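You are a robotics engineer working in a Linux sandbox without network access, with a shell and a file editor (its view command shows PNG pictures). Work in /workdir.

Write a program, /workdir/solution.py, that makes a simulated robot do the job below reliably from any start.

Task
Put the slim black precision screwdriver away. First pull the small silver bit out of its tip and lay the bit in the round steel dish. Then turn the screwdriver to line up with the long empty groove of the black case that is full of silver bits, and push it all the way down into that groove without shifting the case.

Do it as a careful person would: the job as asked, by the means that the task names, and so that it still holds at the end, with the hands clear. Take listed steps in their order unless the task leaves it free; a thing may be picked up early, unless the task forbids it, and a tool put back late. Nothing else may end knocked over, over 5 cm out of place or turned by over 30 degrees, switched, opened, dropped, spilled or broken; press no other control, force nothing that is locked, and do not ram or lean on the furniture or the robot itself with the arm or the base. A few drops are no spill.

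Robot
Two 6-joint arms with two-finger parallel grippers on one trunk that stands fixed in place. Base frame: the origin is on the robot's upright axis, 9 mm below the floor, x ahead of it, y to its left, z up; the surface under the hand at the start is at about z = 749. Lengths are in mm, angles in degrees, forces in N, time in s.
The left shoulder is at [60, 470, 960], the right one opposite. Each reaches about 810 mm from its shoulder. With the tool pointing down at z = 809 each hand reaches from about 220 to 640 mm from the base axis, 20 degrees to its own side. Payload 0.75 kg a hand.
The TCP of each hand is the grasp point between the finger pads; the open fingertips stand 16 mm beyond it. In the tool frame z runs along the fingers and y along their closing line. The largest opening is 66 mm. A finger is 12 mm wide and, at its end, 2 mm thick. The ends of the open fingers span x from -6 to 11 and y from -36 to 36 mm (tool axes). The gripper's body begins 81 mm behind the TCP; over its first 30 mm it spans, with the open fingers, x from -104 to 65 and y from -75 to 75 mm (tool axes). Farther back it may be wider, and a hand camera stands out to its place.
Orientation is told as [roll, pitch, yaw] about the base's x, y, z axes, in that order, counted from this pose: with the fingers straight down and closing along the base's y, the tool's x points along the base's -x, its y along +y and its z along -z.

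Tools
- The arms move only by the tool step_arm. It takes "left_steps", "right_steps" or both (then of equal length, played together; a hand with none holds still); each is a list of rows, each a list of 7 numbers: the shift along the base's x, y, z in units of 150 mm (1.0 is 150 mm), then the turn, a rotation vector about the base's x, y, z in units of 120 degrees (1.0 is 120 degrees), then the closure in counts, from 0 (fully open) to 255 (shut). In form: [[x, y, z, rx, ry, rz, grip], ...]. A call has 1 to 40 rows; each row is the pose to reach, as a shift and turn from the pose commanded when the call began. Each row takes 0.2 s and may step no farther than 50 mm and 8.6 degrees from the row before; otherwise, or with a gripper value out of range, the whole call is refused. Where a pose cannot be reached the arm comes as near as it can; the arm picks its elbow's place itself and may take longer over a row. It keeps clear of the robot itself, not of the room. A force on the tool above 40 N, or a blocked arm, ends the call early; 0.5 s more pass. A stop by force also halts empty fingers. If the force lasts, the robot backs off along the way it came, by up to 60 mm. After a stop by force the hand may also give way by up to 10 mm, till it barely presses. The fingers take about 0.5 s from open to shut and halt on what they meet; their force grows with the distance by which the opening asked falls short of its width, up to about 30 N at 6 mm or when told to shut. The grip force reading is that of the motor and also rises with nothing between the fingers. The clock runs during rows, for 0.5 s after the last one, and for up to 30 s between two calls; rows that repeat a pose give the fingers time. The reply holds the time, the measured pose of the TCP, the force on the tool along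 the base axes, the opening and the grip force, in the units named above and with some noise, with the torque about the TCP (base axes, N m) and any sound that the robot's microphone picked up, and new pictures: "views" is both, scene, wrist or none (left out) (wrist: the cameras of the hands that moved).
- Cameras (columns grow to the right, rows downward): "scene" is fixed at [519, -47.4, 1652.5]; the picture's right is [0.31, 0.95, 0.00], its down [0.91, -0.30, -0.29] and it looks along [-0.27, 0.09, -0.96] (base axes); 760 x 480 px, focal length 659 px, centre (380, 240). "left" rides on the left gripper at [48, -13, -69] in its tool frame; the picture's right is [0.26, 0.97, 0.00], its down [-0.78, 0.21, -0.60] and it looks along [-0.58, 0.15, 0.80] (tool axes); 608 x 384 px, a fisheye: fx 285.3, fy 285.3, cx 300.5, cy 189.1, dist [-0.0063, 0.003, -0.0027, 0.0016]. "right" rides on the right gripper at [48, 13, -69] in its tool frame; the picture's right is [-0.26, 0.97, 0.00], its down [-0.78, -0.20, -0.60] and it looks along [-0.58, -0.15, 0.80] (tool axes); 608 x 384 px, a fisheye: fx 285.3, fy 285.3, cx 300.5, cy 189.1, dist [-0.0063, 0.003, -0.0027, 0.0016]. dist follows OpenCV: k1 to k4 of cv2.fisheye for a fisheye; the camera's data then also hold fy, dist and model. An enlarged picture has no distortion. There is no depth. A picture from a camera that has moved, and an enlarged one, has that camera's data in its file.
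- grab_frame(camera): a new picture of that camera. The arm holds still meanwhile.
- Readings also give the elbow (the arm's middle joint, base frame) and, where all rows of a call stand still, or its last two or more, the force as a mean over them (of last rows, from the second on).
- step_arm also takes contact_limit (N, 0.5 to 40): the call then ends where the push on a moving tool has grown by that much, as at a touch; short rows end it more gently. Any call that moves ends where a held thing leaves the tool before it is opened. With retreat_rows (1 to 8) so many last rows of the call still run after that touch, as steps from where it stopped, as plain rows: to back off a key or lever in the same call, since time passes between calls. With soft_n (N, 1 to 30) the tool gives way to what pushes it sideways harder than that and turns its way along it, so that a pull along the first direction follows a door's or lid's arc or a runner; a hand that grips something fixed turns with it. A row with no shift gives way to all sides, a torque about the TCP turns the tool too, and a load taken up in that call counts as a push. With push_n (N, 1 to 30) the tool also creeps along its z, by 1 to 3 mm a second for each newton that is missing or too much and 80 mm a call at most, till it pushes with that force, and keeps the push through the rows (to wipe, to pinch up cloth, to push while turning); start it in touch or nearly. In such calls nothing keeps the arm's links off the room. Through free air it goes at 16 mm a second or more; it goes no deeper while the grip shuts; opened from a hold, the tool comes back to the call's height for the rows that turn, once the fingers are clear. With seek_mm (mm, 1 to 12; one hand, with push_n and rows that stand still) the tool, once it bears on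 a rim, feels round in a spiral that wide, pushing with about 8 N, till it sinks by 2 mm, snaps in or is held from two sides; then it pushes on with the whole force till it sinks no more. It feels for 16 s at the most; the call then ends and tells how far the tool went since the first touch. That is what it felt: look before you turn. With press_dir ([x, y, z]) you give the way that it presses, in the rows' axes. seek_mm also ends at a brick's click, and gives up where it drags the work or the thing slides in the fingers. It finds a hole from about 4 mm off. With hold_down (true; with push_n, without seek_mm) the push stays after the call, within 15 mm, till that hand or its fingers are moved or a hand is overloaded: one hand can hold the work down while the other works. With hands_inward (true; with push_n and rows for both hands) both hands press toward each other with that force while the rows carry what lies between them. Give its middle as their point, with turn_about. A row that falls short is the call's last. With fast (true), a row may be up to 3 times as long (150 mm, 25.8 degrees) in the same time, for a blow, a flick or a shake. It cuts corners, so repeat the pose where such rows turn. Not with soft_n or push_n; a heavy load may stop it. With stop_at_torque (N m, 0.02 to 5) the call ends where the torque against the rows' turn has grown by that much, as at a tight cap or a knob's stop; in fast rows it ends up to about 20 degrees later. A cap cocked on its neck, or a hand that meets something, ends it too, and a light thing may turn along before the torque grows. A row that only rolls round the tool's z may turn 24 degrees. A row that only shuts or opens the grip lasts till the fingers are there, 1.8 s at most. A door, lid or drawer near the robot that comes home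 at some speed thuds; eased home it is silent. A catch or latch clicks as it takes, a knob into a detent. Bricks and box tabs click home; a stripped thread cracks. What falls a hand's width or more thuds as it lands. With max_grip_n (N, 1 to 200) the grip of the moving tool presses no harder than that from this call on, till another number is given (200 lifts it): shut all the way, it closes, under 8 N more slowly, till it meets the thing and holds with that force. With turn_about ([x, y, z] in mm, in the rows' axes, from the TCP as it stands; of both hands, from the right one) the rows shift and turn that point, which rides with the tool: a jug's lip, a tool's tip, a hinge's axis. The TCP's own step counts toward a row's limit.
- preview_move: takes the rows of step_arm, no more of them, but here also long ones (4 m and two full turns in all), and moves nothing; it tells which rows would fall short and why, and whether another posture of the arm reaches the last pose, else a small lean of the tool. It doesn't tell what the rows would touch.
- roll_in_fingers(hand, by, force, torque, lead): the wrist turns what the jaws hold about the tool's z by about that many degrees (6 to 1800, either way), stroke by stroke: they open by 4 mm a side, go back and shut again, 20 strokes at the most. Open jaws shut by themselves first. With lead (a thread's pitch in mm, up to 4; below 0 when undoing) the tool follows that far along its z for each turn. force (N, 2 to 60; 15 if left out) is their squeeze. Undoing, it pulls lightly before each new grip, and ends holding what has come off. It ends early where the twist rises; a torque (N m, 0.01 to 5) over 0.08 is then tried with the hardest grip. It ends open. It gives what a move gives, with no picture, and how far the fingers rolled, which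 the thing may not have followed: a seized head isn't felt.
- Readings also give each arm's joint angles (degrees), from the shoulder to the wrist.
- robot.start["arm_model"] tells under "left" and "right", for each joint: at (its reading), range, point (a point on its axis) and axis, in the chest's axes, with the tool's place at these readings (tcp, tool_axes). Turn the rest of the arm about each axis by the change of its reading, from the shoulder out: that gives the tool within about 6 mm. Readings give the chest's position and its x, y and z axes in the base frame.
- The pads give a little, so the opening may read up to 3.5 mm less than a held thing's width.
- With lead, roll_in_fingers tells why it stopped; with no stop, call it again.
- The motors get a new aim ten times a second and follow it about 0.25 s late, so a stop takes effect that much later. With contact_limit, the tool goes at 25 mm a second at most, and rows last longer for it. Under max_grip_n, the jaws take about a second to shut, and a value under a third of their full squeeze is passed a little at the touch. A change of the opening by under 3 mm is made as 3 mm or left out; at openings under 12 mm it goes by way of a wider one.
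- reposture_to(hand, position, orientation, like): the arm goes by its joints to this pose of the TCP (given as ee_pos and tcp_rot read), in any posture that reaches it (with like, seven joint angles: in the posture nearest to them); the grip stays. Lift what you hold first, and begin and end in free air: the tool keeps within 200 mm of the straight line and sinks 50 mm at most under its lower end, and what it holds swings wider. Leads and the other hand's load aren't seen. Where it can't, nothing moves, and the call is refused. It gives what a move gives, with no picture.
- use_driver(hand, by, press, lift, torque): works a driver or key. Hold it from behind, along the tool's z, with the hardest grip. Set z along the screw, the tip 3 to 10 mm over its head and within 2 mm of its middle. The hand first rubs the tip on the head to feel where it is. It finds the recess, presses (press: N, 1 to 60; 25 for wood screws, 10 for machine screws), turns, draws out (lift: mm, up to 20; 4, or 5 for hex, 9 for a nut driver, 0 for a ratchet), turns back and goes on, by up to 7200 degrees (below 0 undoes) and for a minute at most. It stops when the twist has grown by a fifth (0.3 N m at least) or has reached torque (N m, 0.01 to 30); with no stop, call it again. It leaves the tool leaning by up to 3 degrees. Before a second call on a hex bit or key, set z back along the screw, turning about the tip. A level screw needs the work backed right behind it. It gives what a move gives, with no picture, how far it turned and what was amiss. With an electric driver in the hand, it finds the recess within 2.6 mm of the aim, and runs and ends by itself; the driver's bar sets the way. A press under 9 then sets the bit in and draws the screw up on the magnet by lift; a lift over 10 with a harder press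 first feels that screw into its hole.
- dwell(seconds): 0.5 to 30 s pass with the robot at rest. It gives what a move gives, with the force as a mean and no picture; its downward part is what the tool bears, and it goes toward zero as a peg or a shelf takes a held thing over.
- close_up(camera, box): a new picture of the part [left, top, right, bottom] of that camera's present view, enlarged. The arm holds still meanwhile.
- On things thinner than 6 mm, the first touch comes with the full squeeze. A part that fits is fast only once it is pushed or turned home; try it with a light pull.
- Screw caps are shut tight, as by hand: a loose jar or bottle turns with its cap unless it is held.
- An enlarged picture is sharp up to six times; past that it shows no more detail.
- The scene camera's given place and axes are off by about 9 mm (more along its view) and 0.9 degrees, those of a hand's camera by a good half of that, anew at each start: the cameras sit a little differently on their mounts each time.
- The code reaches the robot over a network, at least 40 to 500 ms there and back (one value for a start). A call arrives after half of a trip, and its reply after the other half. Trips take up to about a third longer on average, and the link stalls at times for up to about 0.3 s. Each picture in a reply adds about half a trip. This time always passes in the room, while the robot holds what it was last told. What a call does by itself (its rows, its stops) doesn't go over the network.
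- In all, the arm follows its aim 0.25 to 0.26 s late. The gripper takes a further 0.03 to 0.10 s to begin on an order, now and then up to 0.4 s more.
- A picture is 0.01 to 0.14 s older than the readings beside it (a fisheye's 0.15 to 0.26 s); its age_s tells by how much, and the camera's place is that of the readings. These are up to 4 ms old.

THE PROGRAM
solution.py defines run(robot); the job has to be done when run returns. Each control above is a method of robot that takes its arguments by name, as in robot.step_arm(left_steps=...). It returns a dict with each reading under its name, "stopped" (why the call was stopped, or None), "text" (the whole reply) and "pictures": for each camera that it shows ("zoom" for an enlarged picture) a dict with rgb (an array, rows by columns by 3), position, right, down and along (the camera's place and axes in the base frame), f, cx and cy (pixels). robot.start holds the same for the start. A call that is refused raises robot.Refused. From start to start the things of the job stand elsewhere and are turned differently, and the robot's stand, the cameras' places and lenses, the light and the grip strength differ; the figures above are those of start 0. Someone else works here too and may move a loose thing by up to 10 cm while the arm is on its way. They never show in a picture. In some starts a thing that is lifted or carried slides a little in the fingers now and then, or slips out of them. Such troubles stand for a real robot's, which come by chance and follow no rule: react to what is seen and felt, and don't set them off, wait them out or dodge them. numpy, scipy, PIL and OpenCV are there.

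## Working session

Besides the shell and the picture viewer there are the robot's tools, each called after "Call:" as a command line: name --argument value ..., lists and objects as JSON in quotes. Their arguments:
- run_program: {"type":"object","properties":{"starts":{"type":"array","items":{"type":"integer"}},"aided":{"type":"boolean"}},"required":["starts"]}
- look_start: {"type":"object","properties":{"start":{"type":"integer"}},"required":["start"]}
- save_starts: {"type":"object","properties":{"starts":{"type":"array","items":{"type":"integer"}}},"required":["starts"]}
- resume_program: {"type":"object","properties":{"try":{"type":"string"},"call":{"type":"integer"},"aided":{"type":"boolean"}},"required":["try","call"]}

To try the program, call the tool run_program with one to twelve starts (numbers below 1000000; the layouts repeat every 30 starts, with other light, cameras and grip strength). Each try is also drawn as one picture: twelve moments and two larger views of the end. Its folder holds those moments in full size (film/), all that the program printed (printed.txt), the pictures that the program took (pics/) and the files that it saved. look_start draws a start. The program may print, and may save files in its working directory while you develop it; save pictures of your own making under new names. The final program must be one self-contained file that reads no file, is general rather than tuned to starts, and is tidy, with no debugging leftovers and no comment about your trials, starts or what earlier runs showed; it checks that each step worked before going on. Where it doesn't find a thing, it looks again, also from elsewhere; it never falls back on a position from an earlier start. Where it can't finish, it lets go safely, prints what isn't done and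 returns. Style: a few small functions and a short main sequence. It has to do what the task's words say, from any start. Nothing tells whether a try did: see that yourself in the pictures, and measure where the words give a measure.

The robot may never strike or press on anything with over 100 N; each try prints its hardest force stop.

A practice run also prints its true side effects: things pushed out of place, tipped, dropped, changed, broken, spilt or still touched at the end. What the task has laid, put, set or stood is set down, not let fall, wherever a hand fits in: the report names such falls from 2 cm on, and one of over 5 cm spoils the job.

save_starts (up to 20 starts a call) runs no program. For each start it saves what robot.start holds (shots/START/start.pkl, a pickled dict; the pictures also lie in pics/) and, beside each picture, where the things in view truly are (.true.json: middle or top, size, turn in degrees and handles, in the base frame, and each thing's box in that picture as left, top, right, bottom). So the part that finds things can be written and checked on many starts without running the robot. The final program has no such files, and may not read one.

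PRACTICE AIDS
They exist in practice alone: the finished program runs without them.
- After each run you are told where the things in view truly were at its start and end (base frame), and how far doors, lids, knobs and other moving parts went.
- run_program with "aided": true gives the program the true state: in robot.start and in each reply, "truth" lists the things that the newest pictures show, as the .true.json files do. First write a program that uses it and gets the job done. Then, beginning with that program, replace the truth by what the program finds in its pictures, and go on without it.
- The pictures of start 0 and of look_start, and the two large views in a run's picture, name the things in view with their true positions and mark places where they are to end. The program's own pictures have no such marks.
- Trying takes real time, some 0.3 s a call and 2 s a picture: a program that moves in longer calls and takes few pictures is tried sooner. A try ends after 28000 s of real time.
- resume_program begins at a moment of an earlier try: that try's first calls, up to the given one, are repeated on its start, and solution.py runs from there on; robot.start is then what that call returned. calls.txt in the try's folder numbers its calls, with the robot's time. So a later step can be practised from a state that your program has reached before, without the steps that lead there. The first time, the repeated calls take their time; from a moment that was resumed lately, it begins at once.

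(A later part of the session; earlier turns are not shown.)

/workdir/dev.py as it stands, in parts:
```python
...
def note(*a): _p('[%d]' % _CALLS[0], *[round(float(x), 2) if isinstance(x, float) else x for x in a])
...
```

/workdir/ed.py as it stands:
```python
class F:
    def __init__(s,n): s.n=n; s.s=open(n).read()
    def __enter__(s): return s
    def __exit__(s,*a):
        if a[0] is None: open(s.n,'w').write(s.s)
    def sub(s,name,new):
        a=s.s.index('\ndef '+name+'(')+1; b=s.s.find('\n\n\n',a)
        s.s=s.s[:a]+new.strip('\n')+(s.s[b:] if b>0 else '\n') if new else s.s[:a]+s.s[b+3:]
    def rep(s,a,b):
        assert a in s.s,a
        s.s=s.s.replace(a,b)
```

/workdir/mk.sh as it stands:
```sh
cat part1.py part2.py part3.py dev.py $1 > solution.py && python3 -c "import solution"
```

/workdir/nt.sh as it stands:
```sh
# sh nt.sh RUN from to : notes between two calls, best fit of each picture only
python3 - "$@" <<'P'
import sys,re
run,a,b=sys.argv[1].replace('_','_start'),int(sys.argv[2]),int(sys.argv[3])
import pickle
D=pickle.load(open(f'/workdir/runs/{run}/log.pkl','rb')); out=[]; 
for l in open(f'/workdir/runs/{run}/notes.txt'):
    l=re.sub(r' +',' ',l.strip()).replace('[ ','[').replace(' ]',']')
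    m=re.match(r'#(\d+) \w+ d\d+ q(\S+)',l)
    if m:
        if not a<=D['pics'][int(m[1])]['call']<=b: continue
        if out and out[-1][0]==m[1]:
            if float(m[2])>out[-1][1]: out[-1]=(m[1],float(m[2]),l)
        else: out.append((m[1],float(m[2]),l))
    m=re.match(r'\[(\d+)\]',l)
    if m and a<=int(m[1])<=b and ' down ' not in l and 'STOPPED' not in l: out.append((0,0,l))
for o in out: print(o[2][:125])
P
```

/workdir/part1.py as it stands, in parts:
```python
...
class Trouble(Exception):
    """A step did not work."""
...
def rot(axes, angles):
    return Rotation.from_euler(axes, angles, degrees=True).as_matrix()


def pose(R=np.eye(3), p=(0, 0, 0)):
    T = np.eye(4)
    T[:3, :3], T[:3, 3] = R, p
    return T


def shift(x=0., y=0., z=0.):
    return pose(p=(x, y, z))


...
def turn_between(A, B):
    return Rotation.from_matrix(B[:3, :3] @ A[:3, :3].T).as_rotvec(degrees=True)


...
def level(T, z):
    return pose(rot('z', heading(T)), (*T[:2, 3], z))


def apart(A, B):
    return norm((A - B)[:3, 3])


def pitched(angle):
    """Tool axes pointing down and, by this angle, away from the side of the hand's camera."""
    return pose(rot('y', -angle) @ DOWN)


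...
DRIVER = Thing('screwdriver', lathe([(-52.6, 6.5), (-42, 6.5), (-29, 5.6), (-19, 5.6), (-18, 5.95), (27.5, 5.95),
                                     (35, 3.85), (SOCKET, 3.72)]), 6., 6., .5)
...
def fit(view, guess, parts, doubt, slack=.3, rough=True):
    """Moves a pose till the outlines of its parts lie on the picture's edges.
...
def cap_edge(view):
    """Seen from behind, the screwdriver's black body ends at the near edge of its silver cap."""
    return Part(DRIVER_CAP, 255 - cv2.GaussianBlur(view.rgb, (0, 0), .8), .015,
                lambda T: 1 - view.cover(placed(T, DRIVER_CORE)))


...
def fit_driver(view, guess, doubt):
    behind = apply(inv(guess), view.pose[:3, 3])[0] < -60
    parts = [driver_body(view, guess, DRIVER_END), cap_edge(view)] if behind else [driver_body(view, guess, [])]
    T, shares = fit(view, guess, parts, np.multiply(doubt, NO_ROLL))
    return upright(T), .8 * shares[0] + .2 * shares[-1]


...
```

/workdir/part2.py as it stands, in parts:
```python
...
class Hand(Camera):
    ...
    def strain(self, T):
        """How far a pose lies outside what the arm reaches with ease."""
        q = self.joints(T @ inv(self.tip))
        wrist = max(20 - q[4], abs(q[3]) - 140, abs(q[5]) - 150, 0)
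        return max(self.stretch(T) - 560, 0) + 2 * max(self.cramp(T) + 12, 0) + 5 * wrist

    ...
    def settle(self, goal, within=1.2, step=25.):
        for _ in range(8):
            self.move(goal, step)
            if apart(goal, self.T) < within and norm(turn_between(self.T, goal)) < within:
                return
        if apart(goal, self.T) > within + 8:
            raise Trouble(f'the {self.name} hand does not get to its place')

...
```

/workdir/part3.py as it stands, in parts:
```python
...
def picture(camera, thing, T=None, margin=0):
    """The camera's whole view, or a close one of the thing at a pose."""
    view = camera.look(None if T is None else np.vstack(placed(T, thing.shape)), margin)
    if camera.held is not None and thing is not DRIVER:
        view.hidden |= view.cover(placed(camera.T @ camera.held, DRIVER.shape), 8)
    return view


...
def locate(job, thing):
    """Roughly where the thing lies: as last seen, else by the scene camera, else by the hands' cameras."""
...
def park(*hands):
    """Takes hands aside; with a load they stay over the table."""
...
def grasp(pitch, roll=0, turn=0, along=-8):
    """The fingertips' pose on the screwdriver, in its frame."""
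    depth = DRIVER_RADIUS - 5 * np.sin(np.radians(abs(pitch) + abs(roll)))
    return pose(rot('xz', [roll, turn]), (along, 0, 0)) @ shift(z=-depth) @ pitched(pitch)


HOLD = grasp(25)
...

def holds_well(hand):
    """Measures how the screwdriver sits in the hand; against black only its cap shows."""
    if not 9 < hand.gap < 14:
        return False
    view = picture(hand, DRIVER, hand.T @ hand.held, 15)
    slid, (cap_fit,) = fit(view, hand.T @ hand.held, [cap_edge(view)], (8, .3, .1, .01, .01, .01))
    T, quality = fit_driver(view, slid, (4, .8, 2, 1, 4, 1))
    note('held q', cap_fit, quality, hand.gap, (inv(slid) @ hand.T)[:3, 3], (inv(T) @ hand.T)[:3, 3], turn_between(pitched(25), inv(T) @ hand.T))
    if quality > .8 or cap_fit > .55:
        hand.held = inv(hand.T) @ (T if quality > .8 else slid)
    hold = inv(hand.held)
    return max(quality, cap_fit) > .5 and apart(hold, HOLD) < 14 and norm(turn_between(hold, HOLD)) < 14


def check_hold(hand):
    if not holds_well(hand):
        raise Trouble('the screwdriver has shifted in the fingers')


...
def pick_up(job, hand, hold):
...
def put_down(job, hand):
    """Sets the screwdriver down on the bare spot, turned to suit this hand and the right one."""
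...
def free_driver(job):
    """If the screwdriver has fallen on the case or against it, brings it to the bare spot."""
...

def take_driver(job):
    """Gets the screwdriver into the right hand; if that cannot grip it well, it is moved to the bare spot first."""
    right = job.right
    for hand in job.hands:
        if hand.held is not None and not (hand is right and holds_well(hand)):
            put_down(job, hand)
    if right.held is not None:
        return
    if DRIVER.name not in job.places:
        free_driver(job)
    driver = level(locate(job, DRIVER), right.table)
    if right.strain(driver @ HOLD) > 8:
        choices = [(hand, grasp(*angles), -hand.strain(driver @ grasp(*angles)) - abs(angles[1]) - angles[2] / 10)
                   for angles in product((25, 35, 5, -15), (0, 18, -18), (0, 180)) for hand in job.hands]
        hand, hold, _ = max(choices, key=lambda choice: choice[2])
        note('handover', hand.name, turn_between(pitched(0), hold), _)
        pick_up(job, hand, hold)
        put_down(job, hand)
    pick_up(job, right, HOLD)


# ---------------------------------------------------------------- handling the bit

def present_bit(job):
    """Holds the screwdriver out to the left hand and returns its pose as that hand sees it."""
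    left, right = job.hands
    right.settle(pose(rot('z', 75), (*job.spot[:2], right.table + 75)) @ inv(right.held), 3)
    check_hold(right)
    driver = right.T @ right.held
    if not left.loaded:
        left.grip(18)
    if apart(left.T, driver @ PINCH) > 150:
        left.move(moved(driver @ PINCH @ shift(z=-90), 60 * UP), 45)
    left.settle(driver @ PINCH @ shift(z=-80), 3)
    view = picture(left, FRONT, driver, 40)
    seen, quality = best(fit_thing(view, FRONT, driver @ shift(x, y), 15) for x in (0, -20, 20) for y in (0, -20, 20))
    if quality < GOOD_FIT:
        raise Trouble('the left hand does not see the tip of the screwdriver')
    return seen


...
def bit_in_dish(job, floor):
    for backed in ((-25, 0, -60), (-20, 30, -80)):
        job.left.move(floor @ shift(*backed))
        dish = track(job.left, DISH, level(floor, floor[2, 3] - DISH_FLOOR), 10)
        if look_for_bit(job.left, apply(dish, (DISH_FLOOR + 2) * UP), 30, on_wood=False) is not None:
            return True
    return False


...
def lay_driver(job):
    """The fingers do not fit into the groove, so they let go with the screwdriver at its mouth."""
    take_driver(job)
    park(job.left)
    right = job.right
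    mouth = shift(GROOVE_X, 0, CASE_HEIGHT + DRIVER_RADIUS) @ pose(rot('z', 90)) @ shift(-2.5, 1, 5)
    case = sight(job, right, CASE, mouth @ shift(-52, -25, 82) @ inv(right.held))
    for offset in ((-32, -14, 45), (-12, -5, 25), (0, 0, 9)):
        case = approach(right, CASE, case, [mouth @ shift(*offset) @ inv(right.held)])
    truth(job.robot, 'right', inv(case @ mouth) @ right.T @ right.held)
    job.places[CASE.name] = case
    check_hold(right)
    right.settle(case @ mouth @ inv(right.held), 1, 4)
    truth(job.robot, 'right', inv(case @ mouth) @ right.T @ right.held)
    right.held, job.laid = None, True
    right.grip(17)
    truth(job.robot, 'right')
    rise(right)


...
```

Call:
run_program --starts '[55,54,68,70]' --aided true

```text
start 55: the program ran to its end; ended at 367 s after 274 calls; force stops 0; side effects: driver was dropped, not set down; picture: runs/034_start55/film.png
truly, at the start (base frame, mm): precision screwdriver middle [504.0, -41.0, 754.0], turned 0.0 degrees; steel parts dish middle [372.0, 215.0, 763.0], turned -76.0 degrees; bit case groove top [397.0, -177.0, 755.0], turned 159.0 degrees; nut socket bit middle [453.0, -253.0, 769.0], turned 160.0 degrees; kitchen scale tare button middle [582.0, -330.0, 767.0], slid to -0.0 (shut 0.0, open 2.0); nut socket bit middle [439.0, -248.0, 769.0], turned 160.0 degrees; thick hex bit middle [457.0, -243.0, 769.0], turned 160.0 degrees; nut socket bit middle [426.0, -243.0, 769.0], turned 160.0 degrees; thick hex bit middle [443.0, -238.0, 769.0], turned 160.0 degrees; nut socket bit middle [412.0, -238.0, 769.0], turned 160.0 degrees; thin hex bit middle [461.0, -233.0, 769.0], turned 160.0 degrees; thick hex bit middle [430.0, -233.0, 769.0], turned 160.0 degrees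; nut socket bit middle [399.0, -233.0, 769.0], turned 160.0 degrees; thick hex bit middle [416.0, -228.0, 769.0], turned 160.0 degrees; thin hex bit middle [433.0, -223.0, 769.0], turned 160.0 degrees; flat-tip bit middle [451.0, -218.0, 769.0], turned 160.0 degrees
truly, at the end (base frame, mm): precision screwdriver middle [398.0, -184.0, 761.0], turned -20.0 degrees; steel parts dish middle [372.0, 215.0, 763.0], turned -76.0 degrees; bit case groove top [397.0, -180.0, 755.0], turned 160.0 degrees; nut socket bit middle [399.0, -236.0, 769.0], turned 160.0 degrees; nut socket bit middle [413.0, -241.0, 769.0], turned 160.0 degrees; nut socket bit middle [426.0, -246.0, 769.0], turned 160.0 degrees; nut socket bit middle [440.0, -251.0, 769.0], turned 160.0 degrees; nut socket bit middle [453.0, -256.0, 769.0], turned 160.0 degrees; thick hex bit middle [416.0, -230.0, 769.0], turned 160.0 degrees; thick hex bit middle [430.0, -236.0, 769.0], turned 160.0 degrees; thick hex bit middle [443.0, -241.0, 769.0], turned 160.0 degrees; thin hex bit middle [406.0, -215.0, 769.0], turned 160.0 degrees; thick hex bit middle [457.0, -246.0, 769.0], turned 160.0 degrees; thin hex bit middle [420.0, -220.0, 769.0], turned 160.0 degrees; thin hex bit middle [434.0, -225.0, 769.0], turned 160.0 degrees; cross-head bit middle [370.0, 186.0, 764.0], turned -15.0 degrees
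truly, parts that move: kitchen scale tare button slides from 0 (shut) to 2 (open) mm: -0 at the start, -0 to -0 on the way, -0 at the end; checker test button slides from 0 (shut) to 2 (open) mm: -0 at the start, -0 to -0 on the way, -0 at the end; charger start button slides from 0 (shut) to 2 (open) mm: -0 at the start, -0 to -0 on the way, -0 at the end
[59] lay_bit: forced drop 0.56
[78] stow_driver: forced drop 0.67
[103] stow_driver: the screwdriver lay too close to the case to be gripped
[190] stow_driver: the screwdriver has shifted in the fingers
[207] stow_driver: the screwdriver has shifted in the fingers
[224] stow_driver: the screwdriver has shifted in the fingers

start 54: the program ran to its end; ended at 412 s after 313 calls; force stops 0; side effects: none; picture: runs/034_start54/film.png
truly, at the start (base frame, mm): precision screwdriver middle [442.0, 73.0, 750.0], turned 6.0 degrees; steel parts dish middle [296.0, 285.0, 759.0], turned 133.0 degrees; bit case groove top [349.0, -74.0, 751.0], turned 166.0 degrees; nut socket bit middle [357.0, -129.0, 765.0], turned 166.0 degrees; nut socket bit middle [371.0, -133.0, 765.0], turned 166.0 degrees; thick hex bit middle [360.0, -118.0, 765.0], turned 166.0 degrees; nut socket bit middle [385.0, -136.0, 765.0], turned 166.0 degrees; thick hex bit middle [374.0, -122.0, 765.0], turned 166.0 degrees; thin hex bit middle [362.0, -108.0, 765.0], turned 166.0 degrees; thin hex bit middle [376.0, -111.0, 765.0], turned 166.0 degrees; nut socket bit middle [399.0, -140.0, 765.0], turned 166.0 degrees; flat-tip bit middle [365.0, -97.0, 765.0], turned 166.0 degrees; thick hex bit middle [388.0, -126.0, 765.0], turned 166.0 degrees; flat-tip bit middle [379.0, -101.0, 765.0], turned 166.0 degrees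; pointed bit middle [368.0, -87.0, 765.0], turned 166.0 degrees; thin hex bit middle [390.0, -115.0, 765.0], turned 166.0 degrees
truly, at the end (base frame, mm): precision screwdriver middle [347.0, -78.0, 757.0], turned -15.0 degrees; steel parts dish middle [296.0, 286.0, 759.0], turned 132.0 degrees; bit case groove top [350.0, -74.0, 751.0], turned 165.0 degrees; cross-head bit middle [295.0, 290.0, 760.0], turned -9.0 degrees; motor driver board middle [540.0, 434.0, 750.0], turned 1.0 degrees; brass tip cleaner middle [522.0, 694.0, 756.0], turned 1.0 degrees; solder reel middle [552.0, 630.0, 756.0], turned 21.0 degrees; soldering iron stand middle [584.0, 524.0, 768.0], turned 1.0 degrees; soldering iron middle [616.0, 524.0, 779.0], turned 4.0 degrees; pliers middle [616.0, -518.0, 752.0], turned 101.0 degrees; solder wick spool middle [592.0, 691.0, 748.0], turned 51.0 degrees; nut socket bit middle [357.0, -129.0, 765.0], turned 166.0 degrees; nut socket bit middle [371.0, -132.0, 765.0], turned 166.0 degrees; nut socket bit middle [385.0, -136.0, 765.0], turned 166.0 degrees; nut socket bit middle [399.0, -140.0, 765.0], turned 166.0 degrees; nut socket bit middle [413.0, -143.0, 765.0], turned 166.0 degrees
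truly, parts that move: checker test button slides from 0 (shut) to 2 (open) mm: -0 at the start, -0 to -0 on the way, -0 at the end; charger start button slides from 0 (shut) to 2 (open) mm: -0 at the start, -0 to -0 on the way, -0 at the end; kitchen scale tare button slides from 0 (shut) to 2 (open) mm: -0 at the start, -0 to -0 on the way, -0 at the end
[94] lay_bit: forced drop 0.39
[168] stow_driver: forced drop 0.57
[185] stow_driver: the screwdriver is no longer where the right hand saw it

start 68: the program ran to its end; ended at 374 s after 277 calls; force stops 0; side effects: none; picture: runs/034_start68/film.png
truly, at the start (base frame, mm): precision screwdriver middle [455.0, -10.0, 747.0], turned -2.0 degrees; steel parts dish middle [373.0, 168.0, 755.0], turned -87.0 degrees; bit case groove top [345.0, -143.0, 747.0], turned 158.0 degrees; nut socket bit middle [359.0, -204.0, 761.0], turned 158.0 degrees; nut socket bit middle [346.0, -199.0, 762.0], turned 158.0 degrees; nut socket bit middle [372.0, -210.0, 762.0], turned 158.0 degrees; nut socket bit middle [386.0, -215.0, 762.0], turned 158.0 degrees; nut socket bit middle [399.0, -220.0, 762.0], turned 158.0 degrees; thick hex bit middle [363.0, -194.0, 762.0], turned 158.0 degrees; thick hex bit middle [350.0, -189.0, 762.0], turned 158.0 degrees; thick hex bit middle [377.0, -199.0, 762.0], turned 158.0 degrees; thick hex bit middle [390.0, -205.0, 762.0], turned 158.0 degrees; thin hex bit middle [367.0, -184.0, 762.0], turned 158.0 degrees; thin hex bit middle [354.0, -178.0, 762.0], turned 158.0 degrees; thin hex bit middle [381.0, -189.0, 762.0], turned 158.0 degrees; thick hex bit middle [403.0, -210.0, 762.0], turned 158.0 degrees
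truly, at the end (base frame, mm): precision screwdriver middle [346.0, -143.0, 754.0], turned -21.0 degrees; steel parts dish middle [373.0, 168.0, 755.0], turned -87.0 degrees; bit case groove top [346.0, -141.0, 747.0], turned 158.0 degrees; nut socket bit middle [373.0, -208.0, 762.0], turned 158.0 degrees; nut socket bit middle [386.0, -213.0, 762.0], turned 158.0 degrees; nut socket bit middle [359.0, -202.0, 761.0], turned 158.0 degrees; nut socket bit middle [400.0, -218.0, 761.0], turned 158.0 degrees; nut socket bit middle [346.0, -197.0, 762.0], turned 158.0 degrees; pliers middle [553.0, -618.0, 748.0], turned 93.0 degrees; thick hex bit middle [377.0, -197.0, 762.0], turned 158.0 degrees; thick hex bit middle [390.0, -203.0, 762.0], turned 158.0 degrees; thick hex bit middle [363.0, -192.0, 762.0], turned 158.0 degrees; thick hex bit middle [404.0, -208.0, 762.0], turned 158.0 degrees; kitchen scale tare button middle [527.0, -300.0, 760.0], slid to -0.0 (shut 0.0, open 2.0); thin hex bit middle [381.0, -187.0, 762.0], turned 158.0 degrees; thin hex bit middle [394.0, -193.0, 762.0], turned 158.0 degrees
truly, parts that move: kitchen scale tare button slides from 0 (shut) to 2 (open) mm: -0 at the start, -0 to -0 on the way, -0 at the end; checker test button slides from 0 (shut) to 2 (open) mm: -0 at the start, -0 to -0 on the way, -0 at the end; charger start button slides from 0 (shut) to 2 (open) mm: -0 at the start, -0 to -0 on the way, -0 at the end
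[71] lay_bit: forced drop 0.42
[114] lay_bit: the bit is neither in the dish nor on the table
[131] stow_driver: forced drop 0.59

start 70: the program ran to its end; ended at 370 s after 222 calls; force stops 0; side effects: bit tipped; bit was pushed out of place; picture: runs/034_start70/film.png
truly, at the start (base frame, mm): precision screwdriver middle [483.0, -18.0, 746.0], turned 2.0 degrees; steel parts dish middle [383.0, 155.0, 755.0], turned -125.0 degrees; bit case groove top [381.0, -158.0, 747.0], turned 162.0 degrees; nut socket bit middle [385.0, -214.0, 761.0], turned 162.0 degrees; nut socket bit middle [399.0, -219.0, 761.0], turned 162.0 degrees; nut socket bit middle [413.0, -223.0, 761.0], turned 162.0 degrees; nut socket bit middle [426.0, -228.0, 761.0], turned 162.0 degrees; nut socket bit middle [402.0, -162.0, 761.0], turned 162.0 degrees; bit case middle [415.0, -170.0, 749.0], turned 162.0 degrees; kitchen scale tare button middle [572.0, -304.0, 759.0], slid to -0.0 (shut 0.0, open 2.0); kitchen scale middle [661.0, -254.0, 749.0], turned -93.0 degrees; spare chassis middle [620.0, -61.0, 748.0], turned -3.0 degrees; checker test button middle [626.0, 84.0, 767.0], slid to -0.0 (shut 0.0, open 2.0)
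truly, at the end (base frame, mm): precision screwdriver middle [379.0, -163.0, 753.0], turned -109.0 degrees; steel parts dish middle [383.0, 155.0, 755.0], turned -125.0 degrees; bit case groove top [381.0, -158.0, 747.0], turned 162.0 degrees; nut socket bit middle [434.0, -258.0, 742.0], turned -103.0 degrees; nut socket bit middle [385.0, -214.0, 761.0], turned 162.0 degrees; nut socket bit middle [412.0, -223.0, 761.0], turned 162.0 degrees; nut socket bit middle [426.0, -228.0, 761.0], turned 162.0 degrees; nut socket bit middle [439.0, -232.0, 761.0], turned 162.0 degrees; thick hex bit middle [401.0, -208.0, 761.0], turned 162.0 degrees; thick hex bit middle [415.0, -213.0, 761.0], turned 162.0 degrees; thick hex bit middle [429.0, -217.0, 761.0], turned 162.0 degrees; thick hex bit middle [443.0, -222.0, 761.0], turned 162.0 degrees; thin hex bit middle [392.0, -194.0, 761.0], turned 162.0 degrees; thin hex bit middle [405.0, -198.0, 761.0], turned 161.0 degrees; thin hex bit middle [419.0, -202.0, 761.0], turned 162.0 degrees; thin hex bit middle [432.0, -207.0, 761.0], turned 162.0 degrees
truly, parts that move: kitchen scale tare button slides from 0 (shut) to 2 (open) mm: -0 at the start, -0 to -0 on the way, -0 at the end; checker test button slides from 0 (shut) to 2 (open) mm: -0 at the start, -0 to -0 on the way, -0 at the end; charger start button slides from 0 (shut) to 2 (open) mm: -0 at the start, -0 to -0 on the way, -0 at the end
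[68] lay_bit: forced drop 0.44
[86] stow_driver: forced drop 0.88
```

```bash
cd /workdir && sh nt.sh 034_55 76 274 | grep -v "^#.* case"; echo; sh nt.sh 034_68 70 130;  echo; sh nt.sh 034_70 84 140 | grep -v "^#.* case"
```

```text
[77] SOUND heard: thud
[78] PRINT stow_driver: forced drop 0.67
[82] by case (array([-61.3, 18.7, 6.]), 86, np.float64(0.0))
[83] TRUE [18.4 27.4 7.] 91 groove [397. -177. 159.]
[103] PRINT stow_driver: the screwdriver lay too close to the case to be gripped
[108] by case (array([-60.4, 67.9, 6.]), 87, np.float64(0.0))
[109] TRUE [67.2 25.8 6.] 91 groove [397. -177. 159.]
[114] rescue hold [12. 0. -4.7] [-23.5 0. 178.5]
#41 screw d12 q0.95 [341.6 12.6 757.3] [8.3 2.1 -20.3] [0.4 -1.2 -0.3]
#42 screw d11 q0.83 [334.4 12.2 757.6] [-7.2 -0.4 0.3] [-0.2 0.6 0.9]
#43 screw d7 q0.83 [333.3 11.8 756.4] [-1.2 -0.4 3.] [0. -0.1 0.2]
[171] at grasp [-8.3 -1. -5.7] want [-8. 0. -3.9] [1.9 7. 11.1]
[189] TRUE [-4.1 -0.4 41.] 90 groove [397. -180. 160.] seen-true [2.8 0.1 -3.9]
[190] held q 0.38 0.37 11.6 [-7.4 0. -3.9] [-10.5 -2.1 -2.3] [-3. 2.4 0.4]
[190] PRINT stow_driver: the screwdriver has shifted in the fingers
[193] held q 0.38 0.71 11.6 [-7.1 -0.1 -3.9] [-12.6 1.5 0.1] [-3.2 4.4 -1.]
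[206] TRUE [-4.1 -0.4 41.] 90 groove [397. -180. 160.] seen-true [3. 0.5 -3.1]
[207] held q 0.38 0.34 11.6 [-6.6 0. -3.9] [-6.1 -2.3 -3.9] [-2.8 -1.9 0.]
[207] PRINT stow_driver: the screwdriver has shifted in the fingers
[210] held q 0.43 0.67 11.6 [-6.9 -0. -3.9] [-12.3 1.6 -0.1] [-2.9 4.5 -1.1]
[223] TRUE [-4.1 -0.4 40.] 90 groove [397. -180. 160.] seen-true [3.5 -0.1 -2.7]
[224] held q 0.38 0.35 11.6 [-6.7 0. -3.9] [-10.8 -1.9 -1.4] [-2.8 2.9 0.3]
[224] PRINT stow_driver: the screwdriver has shifted in the fingers
[227] held q 1.0 0.66 11.6 [-7.2 0.3 -3.9] [-12. 1.2 0.2] [-2.7 3.9 -0.9]
[240] TRUE [-2.6 1.2 40.] 90 groove [397. -180. 160.] seen-true [2.6 -0.8 -2.9]
[241] held q 1.0 0.49 11.6 [-7.1 0.3 -3.9] [-1.5 -2.5 -4.5] [-2.9 -6.1 -0.]
[250] TRUE [-2.8 -1. 32.] 90 groove [397. -180. 160.] seen-true [2.1 0.4 -3.4]
[252] TRUE [-4.1 -0.4 14.] 91 groove [397. -180. 160.]
[268] felt [-35.6 0.5 20.4] [5.1 5.5 15.2]
[269] TRUE [-3.4 -2.3 13.] 91 groove [397. -180. 160.]
[270] pushed [-35.6 1.3 21.2] [4.4 4. 24.2]
[271] pushed [-33.5 2.1 25.] [-10.9 -9. 2.9]
[272] TRUE [-3.4 -2.3 13.] 91 groove [397. -180. 160.]
[272] == done stow_driver

[71] PRINT lay_bit: forced drop 0.42
#24 dish d12 q1.00 [372.4 170.4 746.5] [0.9 3.9 1.5] [0.4 -1.1 -0.]
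#25 dish d6 q0.99 [372.9 170.2 745.8] [0.6 -0.1 -0.7] [1.9 -0.3 0.1]
#26 dish d10 q1.00 [373.3 171.3 745.5] [0.7 1.6 -0.3] [1.9 -1.2 -0.1]
[89] #27 bit [-34.8 39.5 26.2 7.1 35.8] 0.21 0.54 0.78
[89] #27 bit [3.1 -30.2 5.4 20.5 36.2] 0.21 0.69 0.84
[89] #27 bit [-34.8 39.4 26.4 7.2 36.3] 0.18 0.63 0.78
[89] #27 bit [3. -30.2 5.8 20.8 37.3] 0.18 0.7 0.84
[89] #27 bit [-35. 39.2 26.9 7.6 36.2] 0.15 0.62 0.78
#28 dish d10 q1.00 [372.8 172.1 746.1] [0.3 2.5 0.3] [1.5 -1.5 -0.1]
[92] #29 bit [38. -14.4 26.1 4.9 59.] 0.21 0.51 0.81
[114] PRINT lay_bit: the bit is neither in the dish nor on the table
#40 dish d12 q1.00 [373.2 171.2 745.5] [1.7 0.2 -0.3] [1.8 -1.1 0.1]
#41 dish d4 q0.99 [372.8 169.8 746.3] [-0.5 -1.4 0.8] [1.3 -0.2 0.1]
#42 dish d10 q1.00 [373. 171. 745.7] [0.5 1.9 -0.6] [1.7 -1.3 0.]
[124] #43 bit [-34.6 39.3 26.7 6.9 35.6] 0.25 0.47 0.78
[124] #43 bit [2.4 -28.7 4.8 16.9 33.7] 0.25 0.56 0.91
[124] == done lay_bit
[125] held q 0.64 0.87 11.6 [-8.7 -0.6 -6.2] [-8.6 -1. -6.5] [-1. 0.7 -0.5]

[86] PRINT stow_driver: forced drop 0.88
[90] by case (array([-6.1, -79.1, 30.]), 93, np.float64(0.4))
[91] TRUE [-78. -31.7 22.] 73 groove [381. -159. 162.]
[96] rescue hold [-2.4 0. -5.5] [0. 0. -0.]
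```

```bash
cd /workdir && for f in runs/03[134]*/notes.txt; do grep -A1 "held q" $f | grep TRUE | sed 's/  */ /g' | cut -c1-100; done; echo; grep -h "felt \[" runs/03*/notes.txt | sed 's/  */ /g' | awk '{printf "%s%s%s%s; ", $3,$4,$5,$6}'; echo; grep -n "mouth" part3_old.py
```

```text
[374] TRUE [-0.7 -1.2 32. ] 90 groove [ 380. -135. 163.] seen-true [ 2. -0.1 -2. ]
[236] TRUE [-4.1 -0.1 32. ] 91 groove [352. -73. 164.] seen-true [ 4.6 0.4 -3.9]
[212] TRUE [-2.2 0.3 34. ] 90 groove [ 355. -112. 162.] seen-true [ 2.9 -0.7 -4.8]
[195] TRUE [-1.6 1.5 32. ] 90 groove [ 360. -142. 160.] seen-true [ 1.4 -2.1 -3.1]
[282] TRUE [-1.9 -0.5 33. ] 90 groove [349. -74. 166.] seen-true [ 2.2 0.9 -3.7]
[250] TRUE [-2.8 -1. 32. ] 90 groove [ 397. -180. 160.] seen-true [ 2.1 0.4 -3.4]
[252] TRUE [-2.6 1.1 33. ] 90 groove [ 345. -141. 158.] seen-true [ 3.1 -0.5 -4.2]
[196] TRUE [-3.2 0. 31. ] 90 groove [ 381. -158. 162.] seen-true [ 2.9 0.2 -2.6]

[-35.40.219.8][; [-36.6-1.520.1][; [-34.80.619.9][; [-36.0.219.7][11.; [-34.91.320.9][12.1; [-35.21.119.6][; [-35.20.120.2][; [-35.1-0.120.5][; [-35.9-0.119.5][; [-36.5-0.819.1][; [-34.71.220.2][; [-36.50.219.8][; [-35.50.420.1][; [-35.90.820.2][; [-35.60.520.4][; [-35.7-0.119.4][; [-35.20.219.4][; 
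319:    """The fingers do not fit into the groove, so they let go with the screwdriver at its mouth."""
323:    mouth = shift(GROOVE_X, 0, CASE_HEIGHT + DRIVER_RADIUS) @ pose(rot('z', 90)) @ shift(-2.5, 1, 5)
324:    case = sight(job, right, CASE, mouth @ shift(-52, -25, 82) @ inv(right.held))
326:        case = approach(right, CASE, case, [mouth @ shift(*offset) @ inv(right.held)])
327:    truth(job.robot, 'right', inv(case @ mouth) @ right.T @ right.held)
330:    right.settle(case @ mouth @ inv(right.held), 1, 4)
331:    truth(job.robot, 'right', inv(case @ mouth) @ right.T @ right.held)
```

```bash
cd /workdir && python3 - <<'P'
from ed import F
with F('part3.py') as f:
    f.rep("shift(-2.5, 1, 5)","shift(-1.5, 1, 1.5)")
    f.rep("shift(-52, -25, 82)","shift(-53, -25, 85)")
    f.rep("((-32, -14, 45), (-12, -5, 25), (0, 0, 9))","((-33, -14, 48), (-13, -5, 27), (0, 0, 10))")
    f.rep("UP), 30, on_wood=False)","UP), 35, on_wood=False)")
    f.sub('check_hold','''def hold_out(job):
    """Brings the screwdriver over the bare spot, where it shows well; tells whether it sits well in the hand."""
    right = job.right
    right.settle(pose(rot('z', 75), (*job.spot[:2], right.table + 75)) @ inv(right.held), 3)
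    return holds_well(right)
''')
    f.sub('take_driver','''def take_driver(job):
    """Gets the screwdriver into the right hand; if that cannot grip it well, it is moved to the bare spot first."""
    right = job.right
    for hand in job.hands:
        if hand.held is not None:
            if hand is right and near_hold(hand) and hold_out(job):
                return
            put_down(job, hand)
    if DRIVER.name not in job.places:
        free_driver(job)
    driver = level(locate(job, DRIVER), right.table)
    if right.strain(driver @ HOLD) > 8:
        choices = [(hand, grasp(*angles), hand.strain(driver @ grasp(*angles)) + abs(angles[1]) + angles[2] / 10)
                   for angles in product((25, 35, 5, -15), (0, 18, -18), (0, 180)) for hand in job.hands]
        hand, hold, _ = min(choices, key=lambda choice: choice[2])
        note('handover', hand.name, turn_between(pitched(0), hold), _)
        pick_up(job, hand, hold)
        put_down(job, hand)
    pick_up(job, right, HOLD)
    if not hold_out(job):
        raise Trouble('the screwdriver sits badly in the fingers')
''')
    f.sub('holds_well','''def near_hold(hand):
    hold = inv(hand.held)
    return 9 < hand.gap < 14 and apart(hold, HOLD) < 14 and norm(turn_between(hold, HOLD)) < 14


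def holds_well(hand):
    """Measures how the screwdriver sits in the hand; against black only its cap shows."""
    view = picture(hand, DRIVER, hand.T @ hand.held, 15)
    slid, (cap_fit,) = fit(view, hand.T @ hand.held, [cap_edge(view)], (8, .3, .1, .01, .01, .01))
    T, quality = fit_driver(view, slid, (4, .8, 2, 1, 4, 1))
    note('held q', cap_fit, quality, hand.gap, (inv(slid) @ hand.T)[:3, 3], (inv(T) @ hand.T)[:3, 3], turn_between(pitched(25), inv(T) @ hand.T))
    if quality > .8 or cap_fit > .55:
        hand.held = inv(hand.T) @ (T if quality > .8 else slid)
    return max(quality, cap_fit) > .5 and near_hold(hand)
''')
    f.rep('''    """Holds the screwdriver out to the left hand and returns its pose as that hand sees it."""
    left, right = job.hands
    right.settle(pose(rot('z', 75), (*job.spot[:2], right.table + 75)) @ inv(right.held), 3)
    check_hold(right)
''','''    """Brings the left hand before the screwdriver's tip and returns the screwdriver's pose as that hand sees it."""
    left, right = job.hands
''')
    f.rep("present_bit","face_tip")
    f.rep('''    check_hold(right)
    right.settle(case''','''    if not holds_well(right):
        raise Trouble('the screwdriver has shifted in the fingers')
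    right.settle(case''')
    f.rep('''    take_driver(job)
    park(job.left)
''','''    park(job.left)
    take_driver(job)
''')
P
sh mk.sh
```

```text
(no output)
```

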